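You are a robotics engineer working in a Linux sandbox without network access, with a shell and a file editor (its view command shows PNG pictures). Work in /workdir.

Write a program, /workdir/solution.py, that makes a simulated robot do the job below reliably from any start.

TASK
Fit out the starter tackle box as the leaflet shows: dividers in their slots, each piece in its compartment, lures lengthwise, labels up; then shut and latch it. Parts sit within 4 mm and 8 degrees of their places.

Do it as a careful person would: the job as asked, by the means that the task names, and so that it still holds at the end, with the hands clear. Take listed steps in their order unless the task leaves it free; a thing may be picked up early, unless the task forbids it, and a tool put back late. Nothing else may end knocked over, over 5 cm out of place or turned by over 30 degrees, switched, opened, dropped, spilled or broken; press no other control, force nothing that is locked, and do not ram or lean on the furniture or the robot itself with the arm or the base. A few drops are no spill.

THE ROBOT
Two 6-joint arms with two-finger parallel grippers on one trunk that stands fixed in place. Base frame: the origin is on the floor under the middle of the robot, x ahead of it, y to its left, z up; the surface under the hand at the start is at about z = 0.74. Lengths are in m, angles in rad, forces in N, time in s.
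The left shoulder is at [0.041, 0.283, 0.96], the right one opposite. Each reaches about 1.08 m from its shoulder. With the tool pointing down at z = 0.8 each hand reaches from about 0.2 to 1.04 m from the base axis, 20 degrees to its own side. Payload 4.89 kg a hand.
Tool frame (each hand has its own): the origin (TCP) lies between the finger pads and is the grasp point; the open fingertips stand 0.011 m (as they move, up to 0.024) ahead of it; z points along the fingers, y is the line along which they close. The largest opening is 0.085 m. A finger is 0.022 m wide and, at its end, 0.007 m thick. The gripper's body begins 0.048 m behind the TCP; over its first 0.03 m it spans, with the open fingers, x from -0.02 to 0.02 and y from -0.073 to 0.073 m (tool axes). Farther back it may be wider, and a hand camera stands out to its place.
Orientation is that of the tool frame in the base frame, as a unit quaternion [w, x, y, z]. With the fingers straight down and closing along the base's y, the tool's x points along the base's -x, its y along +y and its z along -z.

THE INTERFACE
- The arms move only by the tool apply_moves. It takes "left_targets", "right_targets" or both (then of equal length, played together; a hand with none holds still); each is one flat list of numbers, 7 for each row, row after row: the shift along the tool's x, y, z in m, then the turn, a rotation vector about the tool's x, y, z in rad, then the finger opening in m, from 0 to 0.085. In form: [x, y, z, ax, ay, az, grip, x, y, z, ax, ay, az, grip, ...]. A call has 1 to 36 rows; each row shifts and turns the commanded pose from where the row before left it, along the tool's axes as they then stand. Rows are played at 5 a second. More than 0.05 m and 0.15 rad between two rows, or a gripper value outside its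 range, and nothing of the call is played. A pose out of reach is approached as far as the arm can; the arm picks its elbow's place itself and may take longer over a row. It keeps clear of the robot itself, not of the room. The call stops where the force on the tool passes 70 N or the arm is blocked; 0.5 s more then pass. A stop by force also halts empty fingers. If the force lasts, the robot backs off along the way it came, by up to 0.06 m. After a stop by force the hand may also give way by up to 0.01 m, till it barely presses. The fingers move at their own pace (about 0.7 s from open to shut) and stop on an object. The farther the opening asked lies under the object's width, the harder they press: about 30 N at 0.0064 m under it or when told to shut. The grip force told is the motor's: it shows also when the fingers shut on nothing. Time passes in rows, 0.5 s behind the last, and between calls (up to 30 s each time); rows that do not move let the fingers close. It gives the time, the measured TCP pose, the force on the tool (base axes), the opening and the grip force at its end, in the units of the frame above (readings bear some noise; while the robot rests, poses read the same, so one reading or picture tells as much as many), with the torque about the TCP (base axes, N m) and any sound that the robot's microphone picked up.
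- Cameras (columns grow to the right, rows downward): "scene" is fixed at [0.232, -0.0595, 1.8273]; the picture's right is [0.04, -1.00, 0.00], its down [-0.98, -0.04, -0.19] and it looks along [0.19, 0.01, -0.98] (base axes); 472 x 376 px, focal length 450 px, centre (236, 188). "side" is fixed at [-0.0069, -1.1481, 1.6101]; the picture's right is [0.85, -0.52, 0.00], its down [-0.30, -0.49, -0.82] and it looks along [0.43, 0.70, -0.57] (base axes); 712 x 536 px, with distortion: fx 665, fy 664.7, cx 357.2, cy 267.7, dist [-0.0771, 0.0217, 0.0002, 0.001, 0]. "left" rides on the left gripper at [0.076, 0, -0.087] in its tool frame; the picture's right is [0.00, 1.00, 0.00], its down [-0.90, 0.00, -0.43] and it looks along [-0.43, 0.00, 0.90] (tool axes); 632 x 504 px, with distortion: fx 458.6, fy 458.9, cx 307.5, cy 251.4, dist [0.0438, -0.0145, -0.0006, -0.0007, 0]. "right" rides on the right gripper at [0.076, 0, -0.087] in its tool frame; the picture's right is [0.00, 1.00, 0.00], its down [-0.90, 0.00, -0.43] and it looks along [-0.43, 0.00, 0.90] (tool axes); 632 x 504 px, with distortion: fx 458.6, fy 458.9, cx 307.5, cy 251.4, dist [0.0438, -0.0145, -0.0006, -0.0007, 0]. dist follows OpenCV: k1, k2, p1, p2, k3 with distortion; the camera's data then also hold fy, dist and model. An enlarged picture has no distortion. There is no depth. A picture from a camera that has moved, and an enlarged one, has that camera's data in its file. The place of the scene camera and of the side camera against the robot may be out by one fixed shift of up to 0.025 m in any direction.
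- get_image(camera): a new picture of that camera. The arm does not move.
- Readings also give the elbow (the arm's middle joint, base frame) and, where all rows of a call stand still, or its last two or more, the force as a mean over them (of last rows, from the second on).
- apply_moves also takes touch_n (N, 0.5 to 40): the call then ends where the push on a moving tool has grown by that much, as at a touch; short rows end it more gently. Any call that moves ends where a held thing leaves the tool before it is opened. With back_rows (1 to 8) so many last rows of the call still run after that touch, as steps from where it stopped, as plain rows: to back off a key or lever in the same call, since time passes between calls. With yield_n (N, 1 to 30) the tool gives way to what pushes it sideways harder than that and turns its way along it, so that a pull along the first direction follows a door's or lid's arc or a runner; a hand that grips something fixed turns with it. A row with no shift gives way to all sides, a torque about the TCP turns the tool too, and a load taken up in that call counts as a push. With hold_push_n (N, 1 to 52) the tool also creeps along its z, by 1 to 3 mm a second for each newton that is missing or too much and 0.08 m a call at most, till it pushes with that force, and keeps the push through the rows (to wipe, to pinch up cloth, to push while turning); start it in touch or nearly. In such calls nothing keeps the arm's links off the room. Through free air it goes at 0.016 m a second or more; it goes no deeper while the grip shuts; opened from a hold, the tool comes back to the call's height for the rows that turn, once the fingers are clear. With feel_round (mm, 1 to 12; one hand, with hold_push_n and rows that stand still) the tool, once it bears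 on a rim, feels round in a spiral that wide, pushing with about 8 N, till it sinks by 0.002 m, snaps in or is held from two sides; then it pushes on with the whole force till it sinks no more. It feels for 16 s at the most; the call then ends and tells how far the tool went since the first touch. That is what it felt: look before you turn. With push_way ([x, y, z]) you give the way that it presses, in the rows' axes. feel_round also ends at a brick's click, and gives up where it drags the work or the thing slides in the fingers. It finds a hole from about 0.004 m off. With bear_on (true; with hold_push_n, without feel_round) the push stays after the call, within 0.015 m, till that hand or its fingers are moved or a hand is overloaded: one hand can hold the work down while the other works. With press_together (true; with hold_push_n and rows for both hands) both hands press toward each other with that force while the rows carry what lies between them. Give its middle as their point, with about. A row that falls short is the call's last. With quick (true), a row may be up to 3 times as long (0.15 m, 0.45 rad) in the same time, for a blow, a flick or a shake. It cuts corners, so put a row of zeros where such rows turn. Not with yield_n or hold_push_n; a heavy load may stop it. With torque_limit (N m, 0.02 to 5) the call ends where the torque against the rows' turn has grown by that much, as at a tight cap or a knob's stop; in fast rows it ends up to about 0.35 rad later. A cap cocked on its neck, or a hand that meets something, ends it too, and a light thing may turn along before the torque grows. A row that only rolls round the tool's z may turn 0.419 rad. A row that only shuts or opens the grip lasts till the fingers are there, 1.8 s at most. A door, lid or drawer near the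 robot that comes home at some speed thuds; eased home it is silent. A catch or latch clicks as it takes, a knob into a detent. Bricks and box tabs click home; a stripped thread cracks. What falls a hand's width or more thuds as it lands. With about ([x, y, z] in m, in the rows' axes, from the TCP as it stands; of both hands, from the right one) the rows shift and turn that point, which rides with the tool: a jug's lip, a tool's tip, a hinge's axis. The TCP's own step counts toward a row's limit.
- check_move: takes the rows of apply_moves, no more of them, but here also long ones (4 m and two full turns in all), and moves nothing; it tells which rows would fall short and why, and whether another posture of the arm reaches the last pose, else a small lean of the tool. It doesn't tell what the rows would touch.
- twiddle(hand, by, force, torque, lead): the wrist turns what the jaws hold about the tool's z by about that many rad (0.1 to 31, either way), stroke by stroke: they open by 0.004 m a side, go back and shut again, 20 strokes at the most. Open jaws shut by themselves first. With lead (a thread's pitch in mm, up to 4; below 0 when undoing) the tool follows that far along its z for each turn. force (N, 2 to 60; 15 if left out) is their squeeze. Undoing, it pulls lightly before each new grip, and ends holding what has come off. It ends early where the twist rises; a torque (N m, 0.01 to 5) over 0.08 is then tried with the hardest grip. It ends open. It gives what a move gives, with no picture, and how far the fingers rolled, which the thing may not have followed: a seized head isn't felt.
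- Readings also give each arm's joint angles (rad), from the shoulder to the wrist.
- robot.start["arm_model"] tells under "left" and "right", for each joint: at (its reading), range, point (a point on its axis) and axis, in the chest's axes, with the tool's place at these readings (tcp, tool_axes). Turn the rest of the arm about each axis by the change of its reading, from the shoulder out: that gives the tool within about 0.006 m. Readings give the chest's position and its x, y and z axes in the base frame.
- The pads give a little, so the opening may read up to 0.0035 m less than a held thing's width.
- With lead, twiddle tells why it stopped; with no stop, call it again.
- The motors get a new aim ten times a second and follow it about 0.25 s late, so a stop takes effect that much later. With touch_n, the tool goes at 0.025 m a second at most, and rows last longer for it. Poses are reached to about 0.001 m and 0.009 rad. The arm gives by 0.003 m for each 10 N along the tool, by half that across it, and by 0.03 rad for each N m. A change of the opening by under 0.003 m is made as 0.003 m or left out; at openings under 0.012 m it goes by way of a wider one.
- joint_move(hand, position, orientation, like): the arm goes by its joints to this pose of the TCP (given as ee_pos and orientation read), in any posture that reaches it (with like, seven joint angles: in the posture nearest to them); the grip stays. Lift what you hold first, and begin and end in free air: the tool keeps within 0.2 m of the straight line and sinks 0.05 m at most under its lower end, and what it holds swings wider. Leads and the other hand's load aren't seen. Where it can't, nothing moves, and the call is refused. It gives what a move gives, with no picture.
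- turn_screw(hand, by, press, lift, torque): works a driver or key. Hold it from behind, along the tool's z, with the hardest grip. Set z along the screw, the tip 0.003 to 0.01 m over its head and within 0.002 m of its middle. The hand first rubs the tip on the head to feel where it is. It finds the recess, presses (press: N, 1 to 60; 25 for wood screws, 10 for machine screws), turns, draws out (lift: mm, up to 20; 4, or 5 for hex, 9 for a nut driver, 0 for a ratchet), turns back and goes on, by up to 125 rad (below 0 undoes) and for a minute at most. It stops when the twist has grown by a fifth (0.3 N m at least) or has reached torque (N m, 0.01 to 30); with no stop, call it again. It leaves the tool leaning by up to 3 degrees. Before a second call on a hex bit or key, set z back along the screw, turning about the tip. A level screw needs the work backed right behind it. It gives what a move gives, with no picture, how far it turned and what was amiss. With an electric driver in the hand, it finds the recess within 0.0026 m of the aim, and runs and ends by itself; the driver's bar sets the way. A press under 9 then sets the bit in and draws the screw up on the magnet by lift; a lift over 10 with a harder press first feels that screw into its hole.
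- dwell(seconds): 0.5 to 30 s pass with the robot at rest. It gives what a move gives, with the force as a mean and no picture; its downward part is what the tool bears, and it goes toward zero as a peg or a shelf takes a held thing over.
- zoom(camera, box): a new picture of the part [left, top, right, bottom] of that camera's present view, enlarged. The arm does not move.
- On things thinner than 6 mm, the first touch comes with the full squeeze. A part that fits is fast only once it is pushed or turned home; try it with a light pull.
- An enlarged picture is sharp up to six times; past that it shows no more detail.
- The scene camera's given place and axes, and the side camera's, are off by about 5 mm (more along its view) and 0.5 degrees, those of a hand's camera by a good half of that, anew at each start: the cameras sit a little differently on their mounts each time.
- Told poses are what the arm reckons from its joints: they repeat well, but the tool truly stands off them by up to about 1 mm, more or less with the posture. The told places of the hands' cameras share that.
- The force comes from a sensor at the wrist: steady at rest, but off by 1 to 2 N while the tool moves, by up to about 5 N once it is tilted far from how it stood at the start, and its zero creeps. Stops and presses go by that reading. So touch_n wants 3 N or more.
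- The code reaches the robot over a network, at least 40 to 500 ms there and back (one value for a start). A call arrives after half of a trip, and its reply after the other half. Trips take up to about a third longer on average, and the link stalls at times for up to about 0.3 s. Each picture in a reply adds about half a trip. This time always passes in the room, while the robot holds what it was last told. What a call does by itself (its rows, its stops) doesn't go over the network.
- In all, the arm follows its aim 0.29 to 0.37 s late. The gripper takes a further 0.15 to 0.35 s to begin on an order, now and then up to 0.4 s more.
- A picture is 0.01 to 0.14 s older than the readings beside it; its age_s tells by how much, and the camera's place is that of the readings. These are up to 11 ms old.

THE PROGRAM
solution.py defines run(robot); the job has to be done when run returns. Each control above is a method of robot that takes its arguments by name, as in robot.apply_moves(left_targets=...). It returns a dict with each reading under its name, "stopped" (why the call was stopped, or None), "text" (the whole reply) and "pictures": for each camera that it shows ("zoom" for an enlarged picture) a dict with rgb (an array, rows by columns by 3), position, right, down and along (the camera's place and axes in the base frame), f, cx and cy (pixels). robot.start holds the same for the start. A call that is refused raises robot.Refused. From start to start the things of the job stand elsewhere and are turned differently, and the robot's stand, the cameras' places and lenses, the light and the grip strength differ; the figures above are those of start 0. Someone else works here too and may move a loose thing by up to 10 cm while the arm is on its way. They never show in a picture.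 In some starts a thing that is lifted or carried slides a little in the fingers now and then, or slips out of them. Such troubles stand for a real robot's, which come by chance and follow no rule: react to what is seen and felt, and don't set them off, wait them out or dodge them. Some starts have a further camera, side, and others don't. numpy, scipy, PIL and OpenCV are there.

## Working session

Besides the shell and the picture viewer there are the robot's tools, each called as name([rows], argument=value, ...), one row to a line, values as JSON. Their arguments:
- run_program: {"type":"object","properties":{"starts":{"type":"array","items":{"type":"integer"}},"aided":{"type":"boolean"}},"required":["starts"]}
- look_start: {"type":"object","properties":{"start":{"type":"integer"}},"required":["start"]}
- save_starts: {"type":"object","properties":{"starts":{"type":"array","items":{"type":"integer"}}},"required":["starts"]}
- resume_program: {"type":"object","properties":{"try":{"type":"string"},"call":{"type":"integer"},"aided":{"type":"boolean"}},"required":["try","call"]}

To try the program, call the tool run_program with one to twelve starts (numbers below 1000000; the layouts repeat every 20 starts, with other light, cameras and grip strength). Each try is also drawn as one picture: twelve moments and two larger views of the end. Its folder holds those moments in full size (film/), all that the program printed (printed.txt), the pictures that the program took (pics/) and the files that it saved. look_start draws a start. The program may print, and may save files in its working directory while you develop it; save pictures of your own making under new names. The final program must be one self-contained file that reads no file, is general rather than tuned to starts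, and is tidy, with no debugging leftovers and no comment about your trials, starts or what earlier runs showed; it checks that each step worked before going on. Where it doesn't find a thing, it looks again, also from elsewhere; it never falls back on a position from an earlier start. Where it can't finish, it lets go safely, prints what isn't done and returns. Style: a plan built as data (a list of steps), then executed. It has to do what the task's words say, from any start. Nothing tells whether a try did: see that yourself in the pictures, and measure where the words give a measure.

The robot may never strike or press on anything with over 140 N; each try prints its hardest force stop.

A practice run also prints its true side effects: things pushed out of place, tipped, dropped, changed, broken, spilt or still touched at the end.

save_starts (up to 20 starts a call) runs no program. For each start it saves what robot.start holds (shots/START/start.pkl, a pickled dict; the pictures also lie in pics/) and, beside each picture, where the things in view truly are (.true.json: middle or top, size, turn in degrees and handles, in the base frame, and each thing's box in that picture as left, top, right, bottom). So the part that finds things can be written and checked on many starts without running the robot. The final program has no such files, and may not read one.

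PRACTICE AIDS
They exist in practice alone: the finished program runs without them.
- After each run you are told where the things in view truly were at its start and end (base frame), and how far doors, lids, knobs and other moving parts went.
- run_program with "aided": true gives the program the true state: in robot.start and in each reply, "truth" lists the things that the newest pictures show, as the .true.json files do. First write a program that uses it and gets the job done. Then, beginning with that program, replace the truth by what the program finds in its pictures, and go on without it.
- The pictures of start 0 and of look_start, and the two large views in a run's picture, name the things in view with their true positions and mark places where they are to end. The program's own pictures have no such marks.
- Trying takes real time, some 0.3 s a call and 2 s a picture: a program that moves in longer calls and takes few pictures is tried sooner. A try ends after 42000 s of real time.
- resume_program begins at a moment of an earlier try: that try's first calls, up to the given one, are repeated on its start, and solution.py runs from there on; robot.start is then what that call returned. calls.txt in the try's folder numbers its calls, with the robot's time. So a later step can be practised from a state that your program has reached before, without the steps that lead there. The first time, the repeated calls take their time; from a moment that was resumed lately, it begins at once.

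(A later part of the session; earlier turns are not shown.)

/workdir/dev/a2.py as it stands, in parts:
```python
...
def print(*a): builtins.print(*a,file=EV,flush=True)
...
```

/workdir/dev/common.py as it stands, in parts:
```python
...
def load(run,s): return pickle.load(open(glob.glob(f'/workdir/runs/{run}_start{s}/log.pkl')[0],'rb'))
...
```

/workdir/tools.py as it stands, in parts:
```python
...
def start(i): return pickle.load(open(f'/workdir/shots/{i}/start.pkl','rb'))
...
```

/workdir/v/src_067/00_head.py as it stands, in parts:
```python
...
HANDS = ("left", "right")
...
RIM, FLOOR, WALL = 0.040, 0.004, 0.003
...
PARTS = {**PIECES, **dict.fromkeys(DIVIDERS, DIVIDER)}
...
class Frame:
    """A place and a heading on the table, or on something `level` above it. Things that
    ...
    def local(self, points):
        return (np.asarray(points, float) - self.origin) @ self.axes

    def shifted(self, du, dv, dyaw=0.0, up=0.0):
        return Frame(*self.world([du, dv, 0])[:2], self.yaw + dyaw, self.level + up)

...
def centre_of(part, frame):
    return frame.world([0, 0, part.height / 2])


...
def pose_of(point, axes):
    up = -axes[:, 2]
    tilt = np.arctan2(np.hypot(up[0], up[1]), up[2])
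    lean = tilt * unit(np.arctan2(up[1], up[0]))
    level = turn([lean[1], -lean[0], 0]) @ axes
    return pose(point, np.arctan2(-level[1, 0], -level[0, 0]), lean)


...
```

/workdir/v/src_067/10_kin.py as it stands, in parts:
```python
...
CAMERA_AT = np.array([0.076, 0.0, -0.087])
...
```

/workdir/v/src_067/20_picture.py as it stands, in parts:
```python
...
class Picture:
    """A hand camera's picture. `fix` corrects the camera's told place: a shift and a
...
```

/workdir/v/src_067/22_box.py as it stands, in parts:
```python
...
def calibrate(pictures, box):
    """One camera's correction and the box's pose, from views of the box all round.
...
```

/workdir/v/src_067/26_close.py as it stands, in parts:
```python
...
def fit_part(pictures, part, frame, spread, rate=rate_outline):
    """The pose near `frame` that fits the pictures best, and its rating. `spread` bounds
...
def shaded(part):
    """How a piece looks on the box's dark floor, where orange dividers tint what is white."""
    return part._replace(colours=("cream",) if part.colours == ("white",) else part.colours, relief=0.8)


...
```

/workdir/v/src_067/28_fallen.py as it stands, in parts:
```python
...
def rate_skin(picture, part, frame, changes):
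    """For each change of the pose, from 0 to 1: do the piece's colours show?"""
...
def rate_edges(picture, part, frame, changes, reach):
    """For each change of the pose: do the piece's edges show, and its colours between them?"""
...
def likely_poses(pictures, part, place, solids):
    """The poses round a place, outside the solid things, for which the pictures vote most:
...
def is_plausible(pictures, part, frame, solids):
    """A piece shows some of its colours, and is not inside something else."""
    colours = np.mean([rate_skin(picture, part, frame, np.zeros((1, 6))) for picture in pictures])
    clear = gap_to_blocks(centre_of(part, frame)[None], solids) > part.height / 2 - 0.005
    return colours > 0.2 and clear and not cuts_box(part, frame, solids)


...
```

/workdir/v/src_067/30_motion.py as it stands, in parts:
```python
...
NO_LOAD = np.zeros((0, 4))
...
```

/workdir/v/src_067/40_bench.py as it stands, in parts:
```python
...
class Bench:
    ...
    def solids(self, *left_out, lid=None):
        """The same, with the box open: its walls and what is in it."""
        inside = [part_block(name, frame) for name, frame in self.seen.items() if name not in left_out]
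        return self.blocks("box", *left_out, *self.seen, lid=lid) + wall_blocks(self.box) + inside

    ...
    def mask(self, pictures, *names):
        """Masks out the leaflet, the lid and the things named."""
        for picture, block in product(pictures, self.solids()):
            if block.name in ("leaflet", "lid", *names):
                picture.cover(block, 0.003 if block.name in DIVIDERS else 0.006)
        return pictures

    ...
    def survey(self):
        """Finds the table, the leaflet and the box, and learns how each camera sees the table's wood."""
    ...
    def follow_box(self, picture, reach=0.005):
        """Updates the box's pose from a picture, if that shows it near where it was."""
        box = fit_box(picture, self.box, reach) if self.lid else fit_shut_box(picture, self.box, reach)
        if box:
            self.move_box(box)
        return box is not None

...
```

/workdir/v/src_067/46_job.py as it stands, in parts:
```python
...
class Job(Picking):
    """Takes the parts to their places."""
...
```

```bash
cd /workdir; sed -n 1,200p src/00_head.py; grep -n "^def \|^class " src/22_box.py src/24_survey.py src/26_close.py src/35_poses.py; ls dev; nproc
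```

```text
"""Fit out the starter tackle box as its leaflet shows, then shut and latch it.

The job is the list PLAN at the end of the file. Everything is found with the
hand cameras, which are calibrated on the box before the work begins.

A tool pose is six numbers: x, y, z, lean about the base's x and y, and yaw.
Box axes: u to the right, v from the latch to the hinge, z up from the table.
"""
from collections import Counter, namedtuple
from itertools import cycle, product, takewhile

import cv2
import numpy as np
from scipy import ndimage
from scipy.optimize import least_squares
from scipy.spatial.transform import Rotation

HANDS = ("left", "right")
TABLE = 0.74
TABLE_DEPTH = 0.69
ALL_ROUND = np.arange(12) * np.pi / 6
UP = np.array([0.0, 0.0, 1.0])

# The box.
BOX_HALF = np.array([0.1125, 0.093])
RIM, FLOOR, WALL = 0.040, 0.004, 0.003
CHANNELS = {"front": -0.061, "middle": 0.0, "back": 0.061}
SLOTS = {1: -0.05475, 2: -0.01825, 3: 0.01825, 4: 0.05475}
HINGE = np.array([0.094, 0.042])
TAB_LENGTH, TAB_U = 0.199, 0.070
LID_OPEN, LID_AWAY = np.radians([136, 45])
LATCH_HINGE = np.array([-0.096, 0.014])
# The least force that raises one side of the box. Of the parts, only the sinker weighs as much.
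BOX_LIFT = 1.9

# The leaflet on its stand, and the coloured marks on it (colour, depth behind
# the foot edge, offset to the left of its middle, height).
LEAFLET_WIDTH, LEAFLET_HEIGHT, LEAFLET_LEAN = 0.42, 0.305, np.radians(30)
LEAFLET_MARKS = (("blue", 0.113, 0.157, 0.201), ("pink", 0.077, 0.158, 0.137),
                 ("purple", 0.040, 0.139, 0.075), ("red", 0.077, 0.080, 0.138),
                 ("green", 0.077, -0.015, 0.137), ("yellow", 0.040, -0.041, 0.075))

# The rack of dividers, and a wooden bar that is only in the way.
RACK_HALF, RACK_PITCH, RACK_TOP, RACK_FLOOR = np.array([0.102, 0.035]), 0.034, 0.016, 0.005
BAR_HALF = np.array([0.060, 0.0175])

# The parts. The fingertips hold one `depth` under its top. A lure's width includes its hooks,
# so its body's `axis` is off the middle, and `hold` is how far toward its head the fingers
# take it so that they miss the ribs of unused slots. A tin's label bears a `ring`, and its
# `rims` are the radius and height of each edge and the colour above it. `relief` is how
# much it counts that the part is lighter than what lies round it. A shape with a `remedy`
# stands in for a part that has fallen over, and tells what is done once that is picked.
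Part = namedtuple("Part", "kind colours length width height depth hold axis ring relief rims remedy",
                  defaults=[0.0, 0.0, 0.0, 0.0, (), None])
HAND_OVER, SET_ASIDE = "hand over", "set aside"


def tin(colour, width, ring, *rims):
    return Part("tin", (colour,), width, width, rims[-1][1], 0.006, ring=ring,
                rims=tuple(rim if len(rim) == 3 else (*rim, colour) for rim in rims))


PIECES = {
    "leader spool": tin("blue", 0.044, 0.0154, (0.022, 0), (0.022, 0.0025, "white"), (0.022, 0.0155), (0.022, 0.018)),
    "bead jar": tin("pink", 0.042, 0.0144, (0.020, 0), (0.021, 0.020), (0.021, 0.029)),
    "hook tin": tin("yellow", 0.042, 0.0162, (0.020, 0, "cream"), (0.021, 0.013), (0.021, 0.020)),
    "green crankbait": Part("lure", ("green",), 0.073, 0.0275, 0.016, 0.013, hold=0.0055, axis=0.003),
    "purple crankbait": Part("lure", ("purple",), 0.073, 0.0275, 0.016, 0.013, hold=-0.0055, axis=0.003),
    "split shot tin": tin("dark", 0.042, 0.0162, (0.020, 0, "cream"), (0.021, 0.013), (0.021, 0.020)),
    "popper": Part("lure", ("white",), 0.092, 0.0256, 0.019, 0.016, axis=0.003),
    "bobber": Part("ball", ("red", "white"), 0.0322, 0.030, 0.031, 0.021),
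    "sinker": Part("ball", ("dark",), 0.0273, 0.025, 0.026, 0.0185),
}
DIVIDER = Part("divider", ("orange",), 0.057, 0.002, 0.035, 0.015)
# A divider whose face is turned up may glare.
GLARING = DIVIDER._replace(colours=("orange", "salmon"))
LID = Part("lid", ("white",), *2 * BOX_HALF, 0.004, 0.0)
DIVIDERS = [f"divider {number}" for number in range(1, 7)]
PARTS = {**PIECES, **dict.fromkeys(DIVIDERS, DIVIDER)}

# A lure's body, by the lure's length: places along it and half widths there, in mm.
LURE_BODIES = {0.073: ((-37.5, -34, -23.5, -10, 3.5, 19, 27, 30), (1.8, 3.3, 5.6, 8.6, 11.1, 10.1, 6.1, 3.1)),
               0.092: ((-46, -41, -19, 10, 29, 46, 48), (1.8, 3.4, 6.8, 10.2, 9.8, 8.5, 7.5))}

# Ranges of hue (degrees), saturation and lightness, with the table's colour as the standard.
COLOURS = {
    "wood": ((45, 80), (0.22, 0.52), (-0.9, 0.6)),
    "table": ((40, 80), (0.10, 0.70), (-1.7, 9)),
    "rim": ((80, 140), (0.08, 0.70), (-9, 9)),
    "rack": ((30, 67), (0.47, 9), (-9, -0.15)),
    "orange": ((32, 68), (0.75, 9), (-9, 9)),
    "salmon": ((25, 52), (0.60, 0.9), (-0.45, 9)),
    "overexposed orange": ((25, 75), (0.50, 9), (-0.45, 9)),
    "olive": ((82, 135), (0.15, 0.70), (-9, -0.45)),
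    "yellow": ((74, 91), (0.70, 9), (-9, 9)),
    "green": ((91, 145), (0.70, 9), (-1.2, 9)),
    "blue": ((205, 265), (0.18, 9), (-9, 9)),
    "purple": ((280, 322), (0.22, 9), (-9, 9)),
    "pink": ((323, 348), (0.25, 9), (-9, 9)),
    "red": ((352, 385), (0.60, 9), (-9, 9)),
    "dark": ((-999, 999), (-1, 0.19), (-9, -0.20)),
    "white": ((-999, 999), (-1, 0.19), (-0.15, 9)),
    "cream": ((-999, 999), (-1, 0.45), (-0.7, 9)),
}
# Typical tints: log red over green, and log green over blue.
TINTS = {"orange": (0.6, 1.0), "yellow": (0.2, 1.4), "green": (-0.3, 1.1), "blue": (-0.3, -0.6),
         "purple": (0.4, -0.5), "pink": (0.8, -0.4), "red": (1.4, 0.3), "dark": (0.03, 0.0),
         "white": (0.0, 0.0), "cream": (0.1, 0.15), "salmon": (0.6, 0.55)}
NEUTRAL = np.array([-0.15, -0.30])


class Trouble(Exception):
    """A step did not work out as planned."""


# ---------------------------------------------------------------- geometry

def wrap(angle):
    return (angle + np.pi) % (2 * np.pi) - np.pi


def unit(angle):
    return np.stack([np.cos(angle), np.sin(angle)], -1)


def turn(vector):
    return Rotation.from_rotvec(np.array(vector, float)).as_matrix()


def spin(yaw):
    return turn([0, 0, yaw])


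class Frame:
    """A place and a heading on the table, or on something `level` above it. Things that
    have fallen over have `axes` of their own."""

    def __init__(self, x, y, yaw, level=0.0, axes=None):
        self.xy, self.yaw, self.level = np.array([x, y], float), float(yaw), level
        self.origin = np.array([x, y, TABLE + level])
        self.axes = spin(yaw) if axes is None else axes

    def world(self, points):
        return self.origin + np.asarray(points, float) @ self.axes.T

    def local(self, points):
        return (np.asarray(points, float) - self.origin) @ self.axes

    def shifted(self, du, dv, dyaw=0.0, up=0.0):
        return Frame(*self.world([du, dv, 0])[:2], self.yaw + dyaw, self.level + up)

    def carried(self, start, end):
        """This frame, moved as the frame `start` is moved to `end`."""
        return frame_of(end.world(start.local(self.origin)), end.axes @ start.axes.T @ self.axes)

    def covers(self, points, half):
        return (abs(self.local(points)[..., :2]) < half).all(-1)

    @property
    def upright(self):
        return bool(self.axes[2, 2] > 0.98)


def frame_of(origin, axes):
    return Frame(*origin[:2], np.arctan2(axes[1, 0], axes[0, 0]), origin[2] - TABLE, axes)


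def centre_of(part, frame):
    return frame.world([0, 0, part.height / 2])


def frame_about(part, centre, axes):
    return frame_of(centre - axes[:, 2] * part.height / 2, axes)


def pose(point, yaw, lean=(0.0, 0.0)):
    """Tool pose; the wrist leans toward the level vector `lean`, by its length in rad."""
    return np.array([*point, -lean[1], lean[0], yaw], float)


def tool_axes(poses):
    poses = np.asarray(poses, float)
    zero = np.zeros(poses.shape[:-1])
    lean = turn(np.stack([poses[..., 3], poses[..., 4], zero], -1))
    return lean @ turn(np.stack([zero, zero, poses[..., 5]], -1)) * [-1, 1, -1]


def pose_of(point, axes):
    up = -axes[:, 2]
    tilt = np.arctan2(np.hypot(up[0], up[1]), up[2])
    lean = tilt * unit(np.arctan2(up[1], up[0]))
    level = turn([lean[1], -lean[0], 0]) @ axes
    return pose(point, np.arctan2(-level[1, 0], -level[0, 0]), lean)


def moved(tool, shift):
    return tool + np.r_[shift, 0, 0, 0]


def backed(tool, distance):
src/22_box.py:3:def rim_edges():
src/22_box.py:24:def trace_rim(picture, box, search=0.012, scales=(1.0,)):
src/22_box.py:72:def rim_errors(picture, trace, box):
src/22_box.py:78:def shows_outline(picture, box):
src/22_box.py:93:def fit_box(picture, box, search=0.012):
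src/22_box.py:108:def calibrate(pictures, box):
src/24_survey.py:3:class Chart:
src/24_survey.py:44:def patch(half_u, half_v, centre=(0.0, 0.0)):
src/24_survey.py:48:def oval_band(half_u, half_v, inner, outer):
src/24_survey.py:56:def frame_band(half, inner, outer):
src/24_survey.py:61:def find_table(chart):
src/24_survey.py:74:def find_leaflet(chart):
src/24_survey.py:80:def find_box(chart, yaws=np.arange(-np.pi, np.pi, 0.05)):
src/24_survey.py:86:def find_wooden(chart, half):
src/24_survey.py:93:def find_part(chart, part):
src/26_close.py:9:def circle(radius, count=24):
src/26_close.py:13:def surface(part):
src/26_close.py:30:def inside(part, frame, share=1.0):
src/26_close.py:36:def silhouette(picture, points, count=56):
src/26_close.py:49:def displaced(points, centre, changes):
src/26_close.py:55:def changed(part, frame, change):
src/26_close.py:59:def seen_mean(values, free, least=0.6):
src/26_close.py:64:def colour_step(picture, part, inner, outer):
src/26_close.py:73:def rate_outline(picture, part, frame, changes, reach):
src/26_close.py:82:def rate_label(picture, part, frame, changes, _):
src/26_close.py:91:def rate_border(picture, part, frame, changes, reach):
src/26_close.py:106:def fit_part(pictures, part, frame, spread, rate=rate_outline):
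src/26_close.py:121:def polish(pictures, part, frame, spread):
src/26_close.py:140:def rating_of(pictures, part, frame):
src/26_close.py:144:def colour_share(picture, part, frame):
src/26_close.py:152:def fit_upright(pictures, part, frame, reach):
src/26_close.py:160:def shaded(part):
src/26_close.py:165:def recognise(pictures, part, frame, reach):
src/26_close.py:173:def carve(pictures, part, place):
src/26_close.py:182:def heading_of(points):
src/26_close.py:188:def fit_divider(pictures, lump, level):
src/26_close.py:215:def slot_error(picture, place):
src/26_close.py:230:def foot_offset(picture, held):
src/26_close.py:241:def lid_frame(box, angle):
src/26_close.py:246:def lid_rating(picture, box, angle):
src/26_close.py:252:def fit_shut_box(picture, box, reach):
src/26_close.py:258:def shows(picture, points, *colours):
src/26_close.py:264:def is_latched(picture, box):
src/35_poses.py:20:def tip_height(part, lean=0.0):
src/35_poses.py:26:def open_width(part):
src/35_poses.py:30:def shut_width(part):
src/35_poses.py:34:def release_width(part):
src/35_poses.py:39:def ways_to_hold(part, frame):
src/35_poses.py:67:def grasp_turns(part):
src/35_poses.py:71:def grasp_pose(part, frame, turn_by, lean):
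src/35_poses.py:77:def place_turns(part, turn_by, lean):
src/35_poses.py:86:def drop_height(part, lean):
src/35_poses.py:91:def load_shape(part, frame, tool):
src/35_poses.py:101:def carried(tool, start, end):
src/35_poses.py:106:def tool_frame(tool):
src/35_poses.py:110:def stacked(tool, *rises):
src/35_poses.py:114:def meeting_frames(part, taker, point):
src/35_poses.py:122:def fingertip_pose(point, yaw, lean):
src/35_poses.py:127:def summit(part, frame):
src/35_poses.py:136:def footprint(name):
src/35_poses.py:140:def part_block(name, frame):
src/35_poses.py:145:def fork_track(box, fork, angles):
src/35_poses.py:161:def flap_track(box, hand, u, quarter):
src/35_poses.py:173:def backing_pose(box, hand, flip):
a1.py
a2.py
align.py
c1.py
c2.py
common.py
d1.py
d2.py
d3.py
drops.py
e1.py
ed.py
endpics.py
ev.py
evs.py
fin.py
fix61.pkl
flat.pkl
flat.py
head.py
held.pkl
held.py
j1.py
j2.py
j3.py
judge.py
l1.py
l2.py
l3.py
l4.py
lint.py
m1.py
mk_close.py
mkbox.py
mkres.py
mont.py
p1.py
p2.py
p3.py
p4.py
r10.py
r314.py
r357.py
r5.py
r6.py
r7.py
r8.py
r9.py
rooms.pkl
slots.pkl
slots.py
strip.py
t1.py
t307.py
t357.py
t_aim.py
t_ball.py
t_ballpic.py
t_box.py
t_box1.py
t_box2.py
t_box3.py
t_box4.py
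t_box5.py
t_box6.py
t_box7.py
t_box8.py
t_cal.py
t_cal2.py
t_close.py
t_col.py
t_cr.py
t_dim.py
t_div.py
t_div1.py
t_div2.py
t_div3.py
t_fallen.py
t_flat.py
t_follow.py
t_fork.py
t_gap.py
t_inbox.py
t_inhand.py
t_inhand2.py
t_jolt.py
t_kin.py
t_lat.py
t_lid.py
t_lid2.py
t_lid3.py
t_meet.py
t_plan.py
t_put.py
t_rack.py
t_rad.py
t_rad2.py
t_rad3.py
t_roll.py
t_roll2.py
t_route.py
t_route2.py
t_route3.py
t_slot.py
t_slot2.py
t_smoke.py
t_stock.py
t_survey.py
t_tins.py
t_tones.py
t_wood.py
tones.pkl
v1.py
x.py
xlib.py
2
```

```bash
cd /workdir; cat > dev/t366.py <<'E'
exec(open('/workdir/dev/common.py').read())
import json,os
D='/workdir/runs/067_start366/pics/'
FIX={h:np.zeros(6) for h in HANDS}; WOOD=dict.fromkeys(HANDS)
def pic(n,gap=.085):
    f=glob.glob(D+'%03d_*.png'%n)[0]; hand=f.split('_')[-1][:-4]
    d=json.load(open(f[:-4]+'.json')); d['rgb']=cv2.imread(f)[...,::-1].copy()
    C=np.c_[d['right'],d['down'],d['along']]; M=np.c_[[0,1,0],[-.9,0,-.43],[-.43,0,.9]]; M=M/np.linalg.norm(M,axis=0)
    A=C@M.T; u,_,v=np.linalg.svd(A); A=u@v
    tool=pose_of(np.array(d['position'])-A@CAMERA_AT,A)
    p=Picture(d,tool,gap,FIX[hand],NO_LOAD,WOOD[hand]); p.data=d; return p
class R: start=tools.start(0)
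job=Job(R())
job.views_of_table=lambda:{'left':[pic(n) for n in (2,6,9,13,16)],'right':[pic(n) for n in (3,7,10,14,17)]}
job.survey(); WOOD.update(job.wood)
for h,ns in (('left',(22,24,27,29,32)),('right',(36,39,41,44,46))):
    FIX[h],job.box,ag=calibrate([pic(n) for n in ns],job.box); print(h,ag)
job.rack=Frame(2,2,0)
job.follow_box(pic(493),.012); job.follow_box(pic(493),.003); print(job.box.xy,np.degrees(job.box.yaw))
job.seen={n:job.place(n) for n in PARTS if n!='sinker'}
TRUE=job.box.local([.447,-.093,.757])
def trial(ns,u,v,verbose=True):
    P=[pic(n) for n in ns]
    for p in P: p.hides=job.hidden
    P=job.mask(P); solids=job.solids('leaflet','lid','latch'); part=PARTS['sinker']; body=shaded(part)._replace(axis=0.0)
    place=job.box.shifted(u,v,0,FLOOR)
    for s in likely_poses(P,body,place,solids):
        f,r=fit_part(P,body,s,[.005]*3+[0]*3,rate_edges)
        col=np.mean([rate_skin(p,body,f,np.zeros((1,6))) for p in P])
        print('  ',job.box.local(centre_of(body,s))*1e3,job.box.local(centre_of(body,f))*1e3,'%.2f col %.2f'%(r,col),'each',[round(float(rate_edges(p,body,f,np.zeros((1,6)),.0012)[0]),2) for p in P],is_plausible(P,body,f,solids))
    return P
if __name__=='__main__':
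    print('true',TRUE*1e3)
    for ns,u,v in (((495,497,499,501),0,-.06),((506,508,510,512),-.055,0),((516,518,521,523),.055,0),((534,536,539,541),.09,.06)):
        print(ns); trial(ns,u,v)
E
time python3 dev/t366.py; sed -n 100,170p src/26_close.py; sed -n 130,145p src/35_poses.py
```

```text
left 0.9023090586145648
right 0.9711711711711711
[ 0.52 -0.01] 17.486588136325114
true [-91.57 -55.39  17.  ]
(495, 497, 499, 501)
   [ 74.68 -62.56  35.  ] [ 81.21 -61.41  30.78] 0.41 col 0.00 each [0.25, 0.37, 0.61, 0.25] False
   [-83.51 -58.85  32.  ] [-88.6  -57.36  23.38] 0.68 col 0.69 each [0.64, 0.77, 0.82, 0.57] False
   [ 71.47 -59.45  44.  ] [ 76.45 -60.8   36.68] 0.32 col 0.00 each [0.28, 0.45, 0.28, 0.25] False
   [-79.1  -58.15  41.  ] [-84.71 -57.16  32.45] 0.51 col 0.60 each [0.51, 0.54, 0.6, 0.54] True
(506, 508, 510, 512)
   [-88.89 -54.33  29.  ] [-90.17 -54.67  21.45] 0.70 col 0.70 each [0.61, 0.89, 0.72, 0.7] False
   [-83.75  55.19  32.  ] [-84.08  59.26  24.85] 0.50 col 0.08 each [0.39, 0.4, 0.51, 0.51] False
   [-93.31 -55.03  38.  ] [-89.05 -52.19  31.12] 0.50 col 0.70 each [0.55, 0.58, 0.53, 0.57] True
   [-88.39 -46.1   38.  ] [-88.83 -52.39  29.94] 0.51 col 0.69 each [0.55, 0.56, 0.53, 0.57] True
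(516, 518, 521, 523)
   [78.75 55.42 35.  ] [82.56 58.91 28.12] 0.73 col 0.78 each [0.73, 0.65, 0.62, 0.77] False
   [ 81.84 -54.59  35.  ] [ 82.28 -58.09  26.91] 0.42 col 0.00 each [0.48, 0.47, 0.39, 0.34] False
   [75.64 52.21 44.  ] [77.01 53.71 41.11] 0.56 col 0.77 each [0.81, 0.45, 0.36, 0.46] True
   [85.78 51.11 41.  ] [80.61 53.87 34.81] 0.65 col 0.78 each [0.77, 0.69, 0.59, 0.47] True
(534, 536, 539, 541)
   [85.58 59.29 35.  ] [85.11 59.1  29.48] 0.75 col 0.81 each [0.71, 0.85, 0.79, 0.64] False
   [80.57 56.68 44.  ] [79.37 61.75 37.29] 0.63 col 0.85 each [0.75, 0.54, 0.58, 0.69] True
   [77.25 66.11 35.  ] [80.37 59.35 32.69] 0.71 col 0.80 each [0.98, 0.68, 0.58, 0.66] True
   [85.48 65.62 44.  ] [79.52 59.14 35.91] 0.67 col 0.79 each [0.98, 0.66, 0.46, 0.55] True
    tint, light, free = picture.tints(displaced(probes, centre_of(part, frame), changes))
    white = light - np.linalg.norm(tint, axis=-1)
    rating = np.clip((white[:, 0] - np.maximum(white[:, 1:].max(1), -0.9)) / 0.25, -0.3, 1)
    return seen_mean(rating, free.all(1), 0.25)


def fit_part(pictures, part, frame, spread, rate=rate_outline):
    """The pose near `frame` that fits the pictures best, and its rating. `spread` bounds
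    the search: shifts along and turns about the base's axes."""
    chance, spread = np.random.default_rng(0), np.array(spread, float)
    for count in (2500, 600, 400, 300, 200, 200):
        changes = chance.uniform(-1, 1, (count, 6)) * spread
        changes[0] = 0
        reach = np.clip(0.4 * spread[0], 0.0008, 0.003)
        ratings = np.mean([rate(picture, part, frame, changes, reach) for picture in pictures], axis=0)
        best = changes[np.argsort(-ratings)[:1 if count > 200 else 4]].mean(0)
        frame = changed(part, frame, best)
        spread /= 2.2
    return frame, ratings.max()


def polish(pictures, part, frame, spread):
    """Brings a part's outline onto the nearest edges of its colour, by least squares."""
    spread = np.array(spread, float)
    for reach in (0.003, 0.002, 0.0012, 0.0012):
        offsets, slopes, wanted = np.linspace(-reach, reach, 31), [], []
        for picture in pictures:
            outline, outward = silhouette(picture, frame.world(surface(part)), 100)
            probes = outline + offsets[:, None, None] * outward
            step, free = colour_step(picture, part, probes - 0.0006 * outward, probes + 0.0006 * outward)
            peak = np.maximum(step - 0.6 * step.max(0), 0) + 1e-9
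            weight = np.clip(2 * step.max(0) - 0.5, 0, 1) * free.all(0) / 4e-4
            slopes.append(np.c_[outward, np.cross(outline - centre_of(part, frame), outward)] * weight[:, None])
            wanted.append(offsets @ peak / peak.sum(0) * weight)
        slopes, wanted = np.concatenate(slopes) * spread, np.concatenate(wanted)
        fit = least_squares(lambda share: np.r_[slopes @ share - wanted, share], np.zeros(6), loss="cauchy")
        frame = changed(part, frame, fit.x * spread)
    return frame


def rating_of(pictures, part, frame):
    return np.mean([rate_outline(picture, part, frame, np.zeros((1, 6)), 0.001) for picture in pictures])


def colour_share(picture, part, frame):
    """How much of what shows of the part has its colour."""
    centre = centre_of(part, frame)
    outline, _ = silhouette(picture, frame.world(surface(part)))
    tones, free = picture.tones(np.concatenate([centre + (outline - centre) * k for k in (0.5, 0.7)]))
    return seen_mean(likeness(tones, *part.colours), free)


def fit_upright(pictures, part, frame, reach):
    """Fits a part that stands or lies the right way up: its pose and the rating."""
    spread = [reach, reach, 0, 0, 0, {"lure": 25 * reach, "divider": 12 * reach}.get(part.kind, 0)]
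    starts = [frame, frame.shifted(0, 2 * part.axis, np.pi)] if part.kind == "lure" else [frame]
    rate = {"tin": rate_label, "ball": rate_edges}.get(part.kind, rate_outline)
    return max((fit_part(pictures, part, start, spread, rate) for start in starts), key=lambda fit: fit[1])


def shaded(part):
    """How a piece looks on the box's dark floor, where orange dividers tint what is white."""
    return part._replace(colours=("cream",) if part.colours == ("white",) else part.colours, relief=0.8)


def recognise(pictures, part, frame, reach):
    """The pose of a part that is the right way up within reach of `frame`, else None."""
    frame, rating = fit_upright(pictures, part, frame, reach)
    share = np.mean([colour_share(picture, part, frame) for picture in pictures])
    least_rating, least_share = LEAST_FIT[part.kind]
    return frame if rating > least_rating and share > least_share else None
        return centre_of(part, frame) + UP * part.width / 2
    points = frame.world(surface(part))
    top = points[:, 2].max()
    return np.r_[points[points[:, 2] > top - 0.002, :2].mean(0), top]


def footprint(name):
    return np.array([PARTS[name].length, PARTS[name].width]) / 2


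def part_block(name, frame):
    half = footprint(name)
    return upright_block(name, frame, [*-half, 0], [*half, PARTS[name].height])


def fork_track(box, fork, angles):
real	0m56.101s
user	0m56.193s
sys	0m0.654s
```

```bash
cd /workdir; cat dev/t_fallen.py; sed -n 1,66p src/35_poses.py; grep -n "def upright_block" -A8 src/*.py; grep -n "^Block" -A3 src/*.py; grep -n "def gap_to_block" -A8 src/*.py; ls runs/*/log.pkl | sed 's/runs\///; s/_start.*//' | uniq -c | tr '\n' ' '
```

```text
exec(open('/workdir/dev/drops.py').read())
rng=np.random.default_rng(1); runs=sys.argv[1].split(','); mode=sys.argv[2]; half=int(sys.argv[3]); ims=[]
cv2.setNumThreads(1)
_fp=fit_part
def fit_part(*a):
    r=_fp(*a)
    if a[-1] is rate_edges and len(RAT)<6: RAT.append((r[1],np.mean([rate_skin(p,a[1],r[0],np.zeros((1,6))) for p in a[0]]),1e3*(gap_to_blocks(centre_of(a[1],r[0])[None],S)-a[1].height/2)))
    return r
for k,(run,s,n,E,t,L) in enumerate(drops(runs)):
    if k%2!=half or (len(sys.argv)>4 and PIECES[n].kind not in sys.argv[4]): continue
    job=state(run,s,E[0],L); job.seen.pop(n,None); P=job.mask([mkpic(e) for e in E]); c=np.array(t['centre']); t0=time.time(); RAT=[]
    for p in P: p.hides=job.hidden
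    S=job.solids("leaflet","lid","latch")
    place=Frame(*c[:2]+rng.uniform(-.04,.04,2),0)
    if mode=='absent':
        n=[x for x in list(PIECES)[(k*4+1)%9:]+list(PIECES) if x!=n and np.linalg.norm(named(E[0]['truth']).get(x,{'centre':[9,9]})['centre'][:2]-place.xy)>.13][0]
    part,f=fit_fallen(P,PIECES[n],place,S,job.ground)
    print(s,n[:6],t['tilt'],np.array(max(RAT)),'-' if f is None else '%.0f'%np.linalg.norm((centre_of(part,f)-c)*1e3),flush=True,end=' | ')
print()
# ---------------------------------------------------------------- where the hands go

Fork = namedtuple("Fork", "hand side flip low high")
Grasp = namedtuple("Grasp", "name hand turn lean way fork lid", defaults=[0, None, LID_OPEN])
Load = namedtuple("Load", "shape frame tool")

HOVER = 0.07
MEETINGS = np.array([[0.52, 0.0, 1.06], [0.50, 0.0, 1.18]])
LEANS = (0, 0.15, -0.15, 0.35, -0.35)
PARK = {hand: pose(np.array([0.40, -0.47, 1.10]) * mirror(hand), 0) for hand in HANDS}
# Views of the table: x, y for the left hand, y for the right hand, and lean.
SURVEY = ((0.44, 0.36, -0.40, 0.33), (0.60, 0.36, -0.40, 0.15),
          (0.62, 0.24, -0.30, -0.2), (0.60, 0.12, -0.17, 0.15), (0.44, 0.12, -0.17, 0.33))
SURVEY_HEIGHT = 1.20
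# How far the wrist may lean toward the latch and toward the hinge while it guides the lid.
FORK_LEANS = ((-0.78, 0.3), (-0.78, 0.0), (-0.65, 0.0), (-0.65, -0.15), (-0.5, -0.15),
              (-0.4, -0.3), (-0.2, 0.0), (0.0, 0.0))


def tip_height(part, lean=0.0):
    """How far over a part's foot the fingertips hold it."""
    height = part.height - part.depth
    return max(height, 0.002 + 0.011 * abs(lean)) if part.kind == "lure" else height


def open_width(part):
    return part.width + {"divider": 0.016, "lure": 0.022, "plate": 0.009}.get(part.kind, 0.016)


def shut_width(part):
    return 0.004 if part.width > 0.012 else 0.0


def release_width(part):
    """Tins drop straightest from fingers that open wide; beside a lure there is no room."""
    return part.width + {"tin": 0.025, "ball": 0.007, "lure": 0.0022}.get(part.kind, 0.012)


def ways_to_hold(part, frame):
    """The shapes by which a part can be picked, each with its frame, the best first. A part
    that has fallen over is picked like an upright one of another shape."""
    def stand_in(kind, axes, remedy, depth=part.depth):
        length, width, height = abs(axes.T @ frame.axes) @ [part.length, part.width, part.height]
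        shape = part._replace(kind=kind, length=length, width=width, height=height, depth=depth, remedy=remedy)
        return shape, frame_about(shape, centre_of(part, frame), axes)

    def pinch(along, width):
        shape = part._replace(kind="pinch", width=width, hold=0.0, remedy=SET_ASIDE)
        return shape, frame_about(shape, frame.world([along, part.axis, part.height / 2]), spin(frame.yaw))

    x, y, z = frame.axes.T
    if part.kind == "lure":
        pinches = [pinch(part.length / 2 - 0.014, 0.021), pinch(0.0, 0.034), pinch(-0.02, 0.034)]
        return [(part, frame)] * frame.upright + pinches
    if part.kind == "divider" and y[2] > 0.5:
        others = [stand_in("plate", np.c_[x, -z, y] @ spin(yaw), SET_ASIDE, 0.005) for yaw in (0, 0.75, -0.75)]
        return [stand_in("plate", np.c_[z, x, y], HAND_OVER, 0.005), *others]
    if part.kind == "divider" and frame.upright:
        return [(part, frame), stand_in("divider", frame.axes, SET_ASIDE, 0.005)]
    if part.kind != "tin" or frame.upright:
        return [(part, frame)]
    if abs(z[2]) < 0.7:
        return [stand_in("wheel", np.c_[y, z, x], HAND_OVER, depth) for depth in (0.012, 0.0055)]
    return [stand_in("tin", frame.axes, SET_ASIDE) if z[2] > 0 else stand_in("tin", np.c_[-x, y, -z], HAND_OVER)]


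src/10_kin.py:103:def upright_block(name, frame, low, high):
src/10_kin.py-104-    low, high = np.array(low), np.array(high)
src/10_kin.py-105-    return Block(name, frame.world((low + high) / 2), frame.axes, (high - low) / 2)
src/10_kin.py-106-
src/10_kin.py-107-
src/10_kin.py-108-def lid_point(angle, u, along, above=0.0):
src/10_kin.py-109-    """Box coordinates of a point `along` from the hinge and `above` the lid's middle plane."""
src/10_kin.py-110-    c, s = np.cos(angle), np.sin(angle)
src/10_kin.py-111-    return np.array([u, HINGE[0] - along * c + above * s, HINGE[1] + along * s + above * c])
src/10_kin.py:3:Block = namedtuple("Block", "name centre axes half")
src/10_kin.py-4-
src/10_kin.py-5-BASE = np.array([0.06, -0.42, 0.96])
src/10_kin.py-6-UPPER_ARM, FOREARM, WRIST_SIDE, WRIST_AHEAD, TOOL_LENGTH = 0.425, 0.392, 0.134, 0.100, 0.242
src/10_kin.py:71:def gap_to_block(balls, block):
src/10_kin.py-72-    over = abs((balls[..., :3] - block.centre) @ block.axes) - block.half
src/10_kin.py-73-    distance = np.linalg.norm(np.maximum(over, 0), axis=-1) + np.minimum(over.max(-1), 0)
src/10_kin.py-74-    return (distance - balls[..., 3]).min(-1)
src/10_kin.py-75-
src/10_kin.py-76-
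src/10_kin.py:77:def gap_to_blocks(points, blocks):
src/10_kin.py-78-    balls = np.concatenate([points, np.zeros_like(points[..., :1])], -1)
src/10_kin.py-79-    return np.min([gap_to_block(balls, block) for block in blocks], axis=0)
src/10_kin.py-80-
src/10_kin.py-81-
src/10_kin.py-82-def gap_between(balls, others):
src/10_kin.py-83-    distance = np.linalg.norm(balls[..., None, :3] - others[..., None, :, :3], axis=-1)
src/10_kin.py-84-    return (distance - balls[..., None, 3] - others[..., None, :, 3]).min((-1, -2))
src/10_kin.py-85-
      1 003       1 004       1 005       1 006       1 007       4 008       1 010       1 011      10 012       1 013       1 014       1 015       1 016       1 017      12 020      10 022       2 023      10 024       1 025       1 026       1 028       5 029      10 030       9 031       6 032       8 033       1 034       1 035       8 036       9 038       1 044       1 045       1 046       4 047       1 048       1 049       4 051       3 054       1 056       1 057      10 058       6 059       1 063       1 064       2 065       2 066 
```

```bash
cd /workdir; cat dev/d3.py; cat dev/ed.py; grep -h "all sinker\|ALLERR sinker\|all bobber\|ALLERR bobber" runs/*/events.txt | wc -l; grep "all sinker\|ALLERR sinker" runs/*/events.txt | cut -c1-170 | tail -40
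```

```text
_put=Job.put; DROPPED=set()
def _dropping(self):
    name,h=self.grasp[:2]; a=self.arms
    rng=np.random.default_rng(int(abs(self.leaflet.xy[0])*1e7)+len(DROPPED))
    if name in DROPPED or name not in WHICH: return _put(self)
    DROPPED.add(name); self.park(other_hand(h)); rooms=self.release_rooms(self.grasp)
    tb=max(rooms,key=lambda k:rooms[k]-.001*abs(self.over_place(k,.09)[5]-a.aim[h][5]))
    goal=self.over_place(tb,.094); way=a.route(h,goal,self.blocks())
    if way is None: return _put(self)
    track=between(way,.004,.012); over=[k for k,t in enumerate(track) if self.box.covers(t[:3],BOX_HALF-.005)]
    k=int(rng.choice(over)); at=track[k]; path=between(way); j=int(np.linalg.norm(path-at,axis=1).argmin())
    a.play({h:np.array([*path[:max(j,1)],*between([path[max(j,1)-1],at])])}); a.set_grip(h,.008); a.line(h,a.aim[h],rest=3)
    a.load[h]=NO_LOAD; self.picture(h); D=[t for t in self.raw if t['name']=='divider' and not any(n!=name and np.linalg.norm(centre_of(DIVIDER,f)-t['centre'])<.004 for n,f in self.seen.items())]
    for t in D: print(self.now(),'DROP',name,'box',self.box.local(t['centre'])*1e3,'tilt',t['tilt'],'yaw %.0f'%np.degrees(wrap(np.radians(t['yaw'])-self.box.yaw)),'from',self.box.local(at[:3])*1e3)
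    below=Frame(*at[:2],at[5]); self.lose(name,below.shifted(0,0,0,self.ground(below)),True); self.forget_load(); raise Trouble(f'dropped {name}')
Job.put=_dropping; WHICH=DIVIDERS
PLAN[4:]=[]; ROUNDS=1
def sub(path,old,new,count=1):
    p='/workdir/src/'+path if not path.startswith('/') else path; s=open(p).read()
    assert s.count(old)>=1,(path,old[:60])
    assert count!=1 or s.count(old)==1,('many',path,old[:60])
    open(p,'w').write(s.replace(old,new))
def cut(path,start,end,new):
    p='/workdir/src/'+path if not path.startswith('/') else path; s=open(p).read()
    a=s.index(start); b=s.index(end,a+1) if end else len(s)
    open(p,'w').write(s[:a]+new+s[b:])
149
runs/047_start268/events.txt:  4494 ALLERR sinker [ 64.2 -33.8  19.5] tilt 0 true 121 box [85.  58.3 35.5] ball
runs/047_start268/events.txt:  4596 ALLERR sinker [ 68.9 -28.7  16.9] tilt 0 true 121 box [79.2 60.7 32.9] ball
runs/047_start268/events.txt:  4640 ALLERR sinker [ 69.3 -28.2  17. ] tilt 0 true 121 box [78.8 61.  33. ] ball
runs/047_start268/events.txt:  4693 ALLERR sinker [ 65.  -32.   16.8] tilt 0 true 121 box [83.5 58.3 32.8] ball
runs/047_start268/events.txt:  4740 ALLERR sinker [ 66.  -27.7  17.1] tilt 0 true 121 box [79.  57.8 33.1] ball
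runs/047_start268/events.txt:  4787 ALLERR sinker [ 65.5 -27.6  20.9] tilt 0 true 121 box [79.  56.9 36.9] ball
runs/047_start268/events.txt:  4831 ALLERR sinker [ 65.4 -27.5  20.6] tilt 0 true 121 box [79.1 57.2 36.6] ball
runs/047_start268/events.txt:  4881 ALLERR sinker [ 69.6 -28.3  17.1] tilt 0 true 121 box [78.7 62.1 33.1] ball
runs/047_start268/events.txt:  4927 ALLERR sinker [ 65.2 -27.2  21.5] tilt 0 true 121 box [79.1 56.8 37.5] ball
runs/047_start268/events.txt:  4972 ALLERR sinker [ 68.6 -28.6  16.3] tilt 0 true 121 box [79.4 60.5 32.3] ball
runs/047_start268/events.txt:  5119 MISS all sinker at [79.1 60.9  4. ] true [(array([ 71.6, -13. ,  16. ]), 121)]
runs/047_start268/events.txt:  5144 MISS all sinker at [-55.9  -0.1   4. ] true [(array([ 71.5, -13.3,  16. ]), 121)]
runs/047_start268/events.txt:  5174 MISS all sinker at [54.2  0.3  4. ] true [(array([ 71.7, -12.7,  16. ]), 121)]
runs/047_start268/events.txt:  5215 ALLERR sinker [ 58.6 -33.3  19.7] tilt 0 true 121 box [86.9 52.9 35.7] ball
runs/047_start268/events.txt:  5261 MISS all sinker at [86.7 52.3  4. ] true [(array([ 71.7, -13.4,  16. ]), 121)]
runs/047_start268/events.txt:  5287 MISS all sinker at [-55.3  -0.3   4. ] true [(array([ 71.6, -13.3,  16. ]), 121)]
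runs/047_start268/events.txt:  5318 ALLERR sinker [ 61.8 -31.8  20.4] tilt 0 true 121 box [84.1 55.8 36.4] ball
runs/047_start268/events.txt:  8549 ALLERR sinker [ 69.5 -36.   19.8] tilt 0 true 121 box [84.2 62.9 35.8] ball
runs/047_start268/events.txt:  8595 ALLERR sinker [ 63.7 -33.5  20.9] tilt 0 true 121 box [84.4 57.3 36.9] ball
runs/047_start268/events.txt:  8643 MISS all sinker at [84.2 57.5  4. ] true [(array([ 70.5, -13.2,  16. ]), 121)]
runs/047_start268/events.txt:  8670 MISS all sinker at [-55.6   0.3   4. ] true [(array([ 70.2, -13.2,  16. ]), 121)]
runs/047_start268/events.txt:  8703 ALLERR sinker [ 61.1 -33.1  20.4] tilt 0 true 121 box [84.4 55.5 36.4] ball
runs/047_start268/events.txt:  8746 MISS all sinker at [84.7 54.9  4. ] true [(array([ 70.8, -13.2,  16. ]), 121)]
runs/047_start268/events.txt:  8774 MISS all sinker at [-55.1  -0.5   4. ] true [(array([ 70.3, -13.2,  16. ]), 121)]
runs/047_start268/events.txt:  8807 ALLERR sinker [ 62.  -32.1  20.8] tilt 0 true 121 box [83.4 56.  36.8] ball
runs/047_start268/events.txt:  8858 MISS all sinker at [83.  55.3  4. ] true [(array([ 70.2, -13.3,  16. ]), 121)]
runs/047_start268/events.txt:  8882 MISS all sinker at [-55.3  -0.4   4. ] true [(array([ 70.3, -13.2,  16. ]), 121)]
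runs/047_start268/events.txt:  8915 ALLERR sinker [ 62.2 -31.8  21.1] tilt 0 true 121 box [83.  56.3 37.1] ball
runs/047_start268/events.txt:  8963 MISS all sinker at [82.9 55.8  4. ] true [(array([ 70.4, -12.9,  16. ]), 121)]
runs/047_start268/events.txt:  8987 MISS all sinker at [-55.1  -0.4   4. ] true [(array([ 70.5, -13. ,  16. ]), 121)]
runs/047_start268/events.txt:  9018 MISS all sinker at [54.9 -0.3  4. ] true [(array([ 70.5, -12.8,  16. ]), 121)]
runs/047_start268/events.txt:  9059 ALLERR sinker [ 57.6 -32.8  20.2] tilt 0 true 121 box [85.7 51.7 36.2] ball
runs/047_start268/events.txt:  9124 MISS all sinker at [85.4 51.3  4. ] true [(array([ 70.6, -13.3,  16. ]), 121)]
runs/047_start268/events.txt:  9149 MISS all sinker at [-55.6  -0.    4. ] true [(array([ 70.4, -13.1,  16. ]), 121)]
runs/047_start268/events.txt:  9179 ALLERR sinker [ 61.6 -31.3  22.4] tilt 0 true 121 box [82.6 55.7 38.4] ball
runs/047_start268/events.txt:  9228 MISS all sinker at [82.5 55.1  4. ] true [(array([ 70.3, -13. ,  16. ]), 121)]
runs/047_start268/events.txt:  9252 MISS all sinker at [-55.   -0.6   4. ] true [(array([ 70.5, -13. ,  16. ]), 121)]
runs/047_start268/events.txt:  9285 ALLERR sinker [ 62.2 -32.7  20.3] tilt 0 true 121 box [83.8 56.7 36.3] ball
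runs/047_start268/events.txt:  9329 ALLERR sinker [ 62.6 -39.1  19.9] tilt 0 true 121 box [90.1 58.5 35.9] ball
runs/047_start274/events.txt:  2372 all sinker [ 0.5 -0.1  0.6] tilt 0 true 0 box [ -61.2 -146.3   13.6] ball
```

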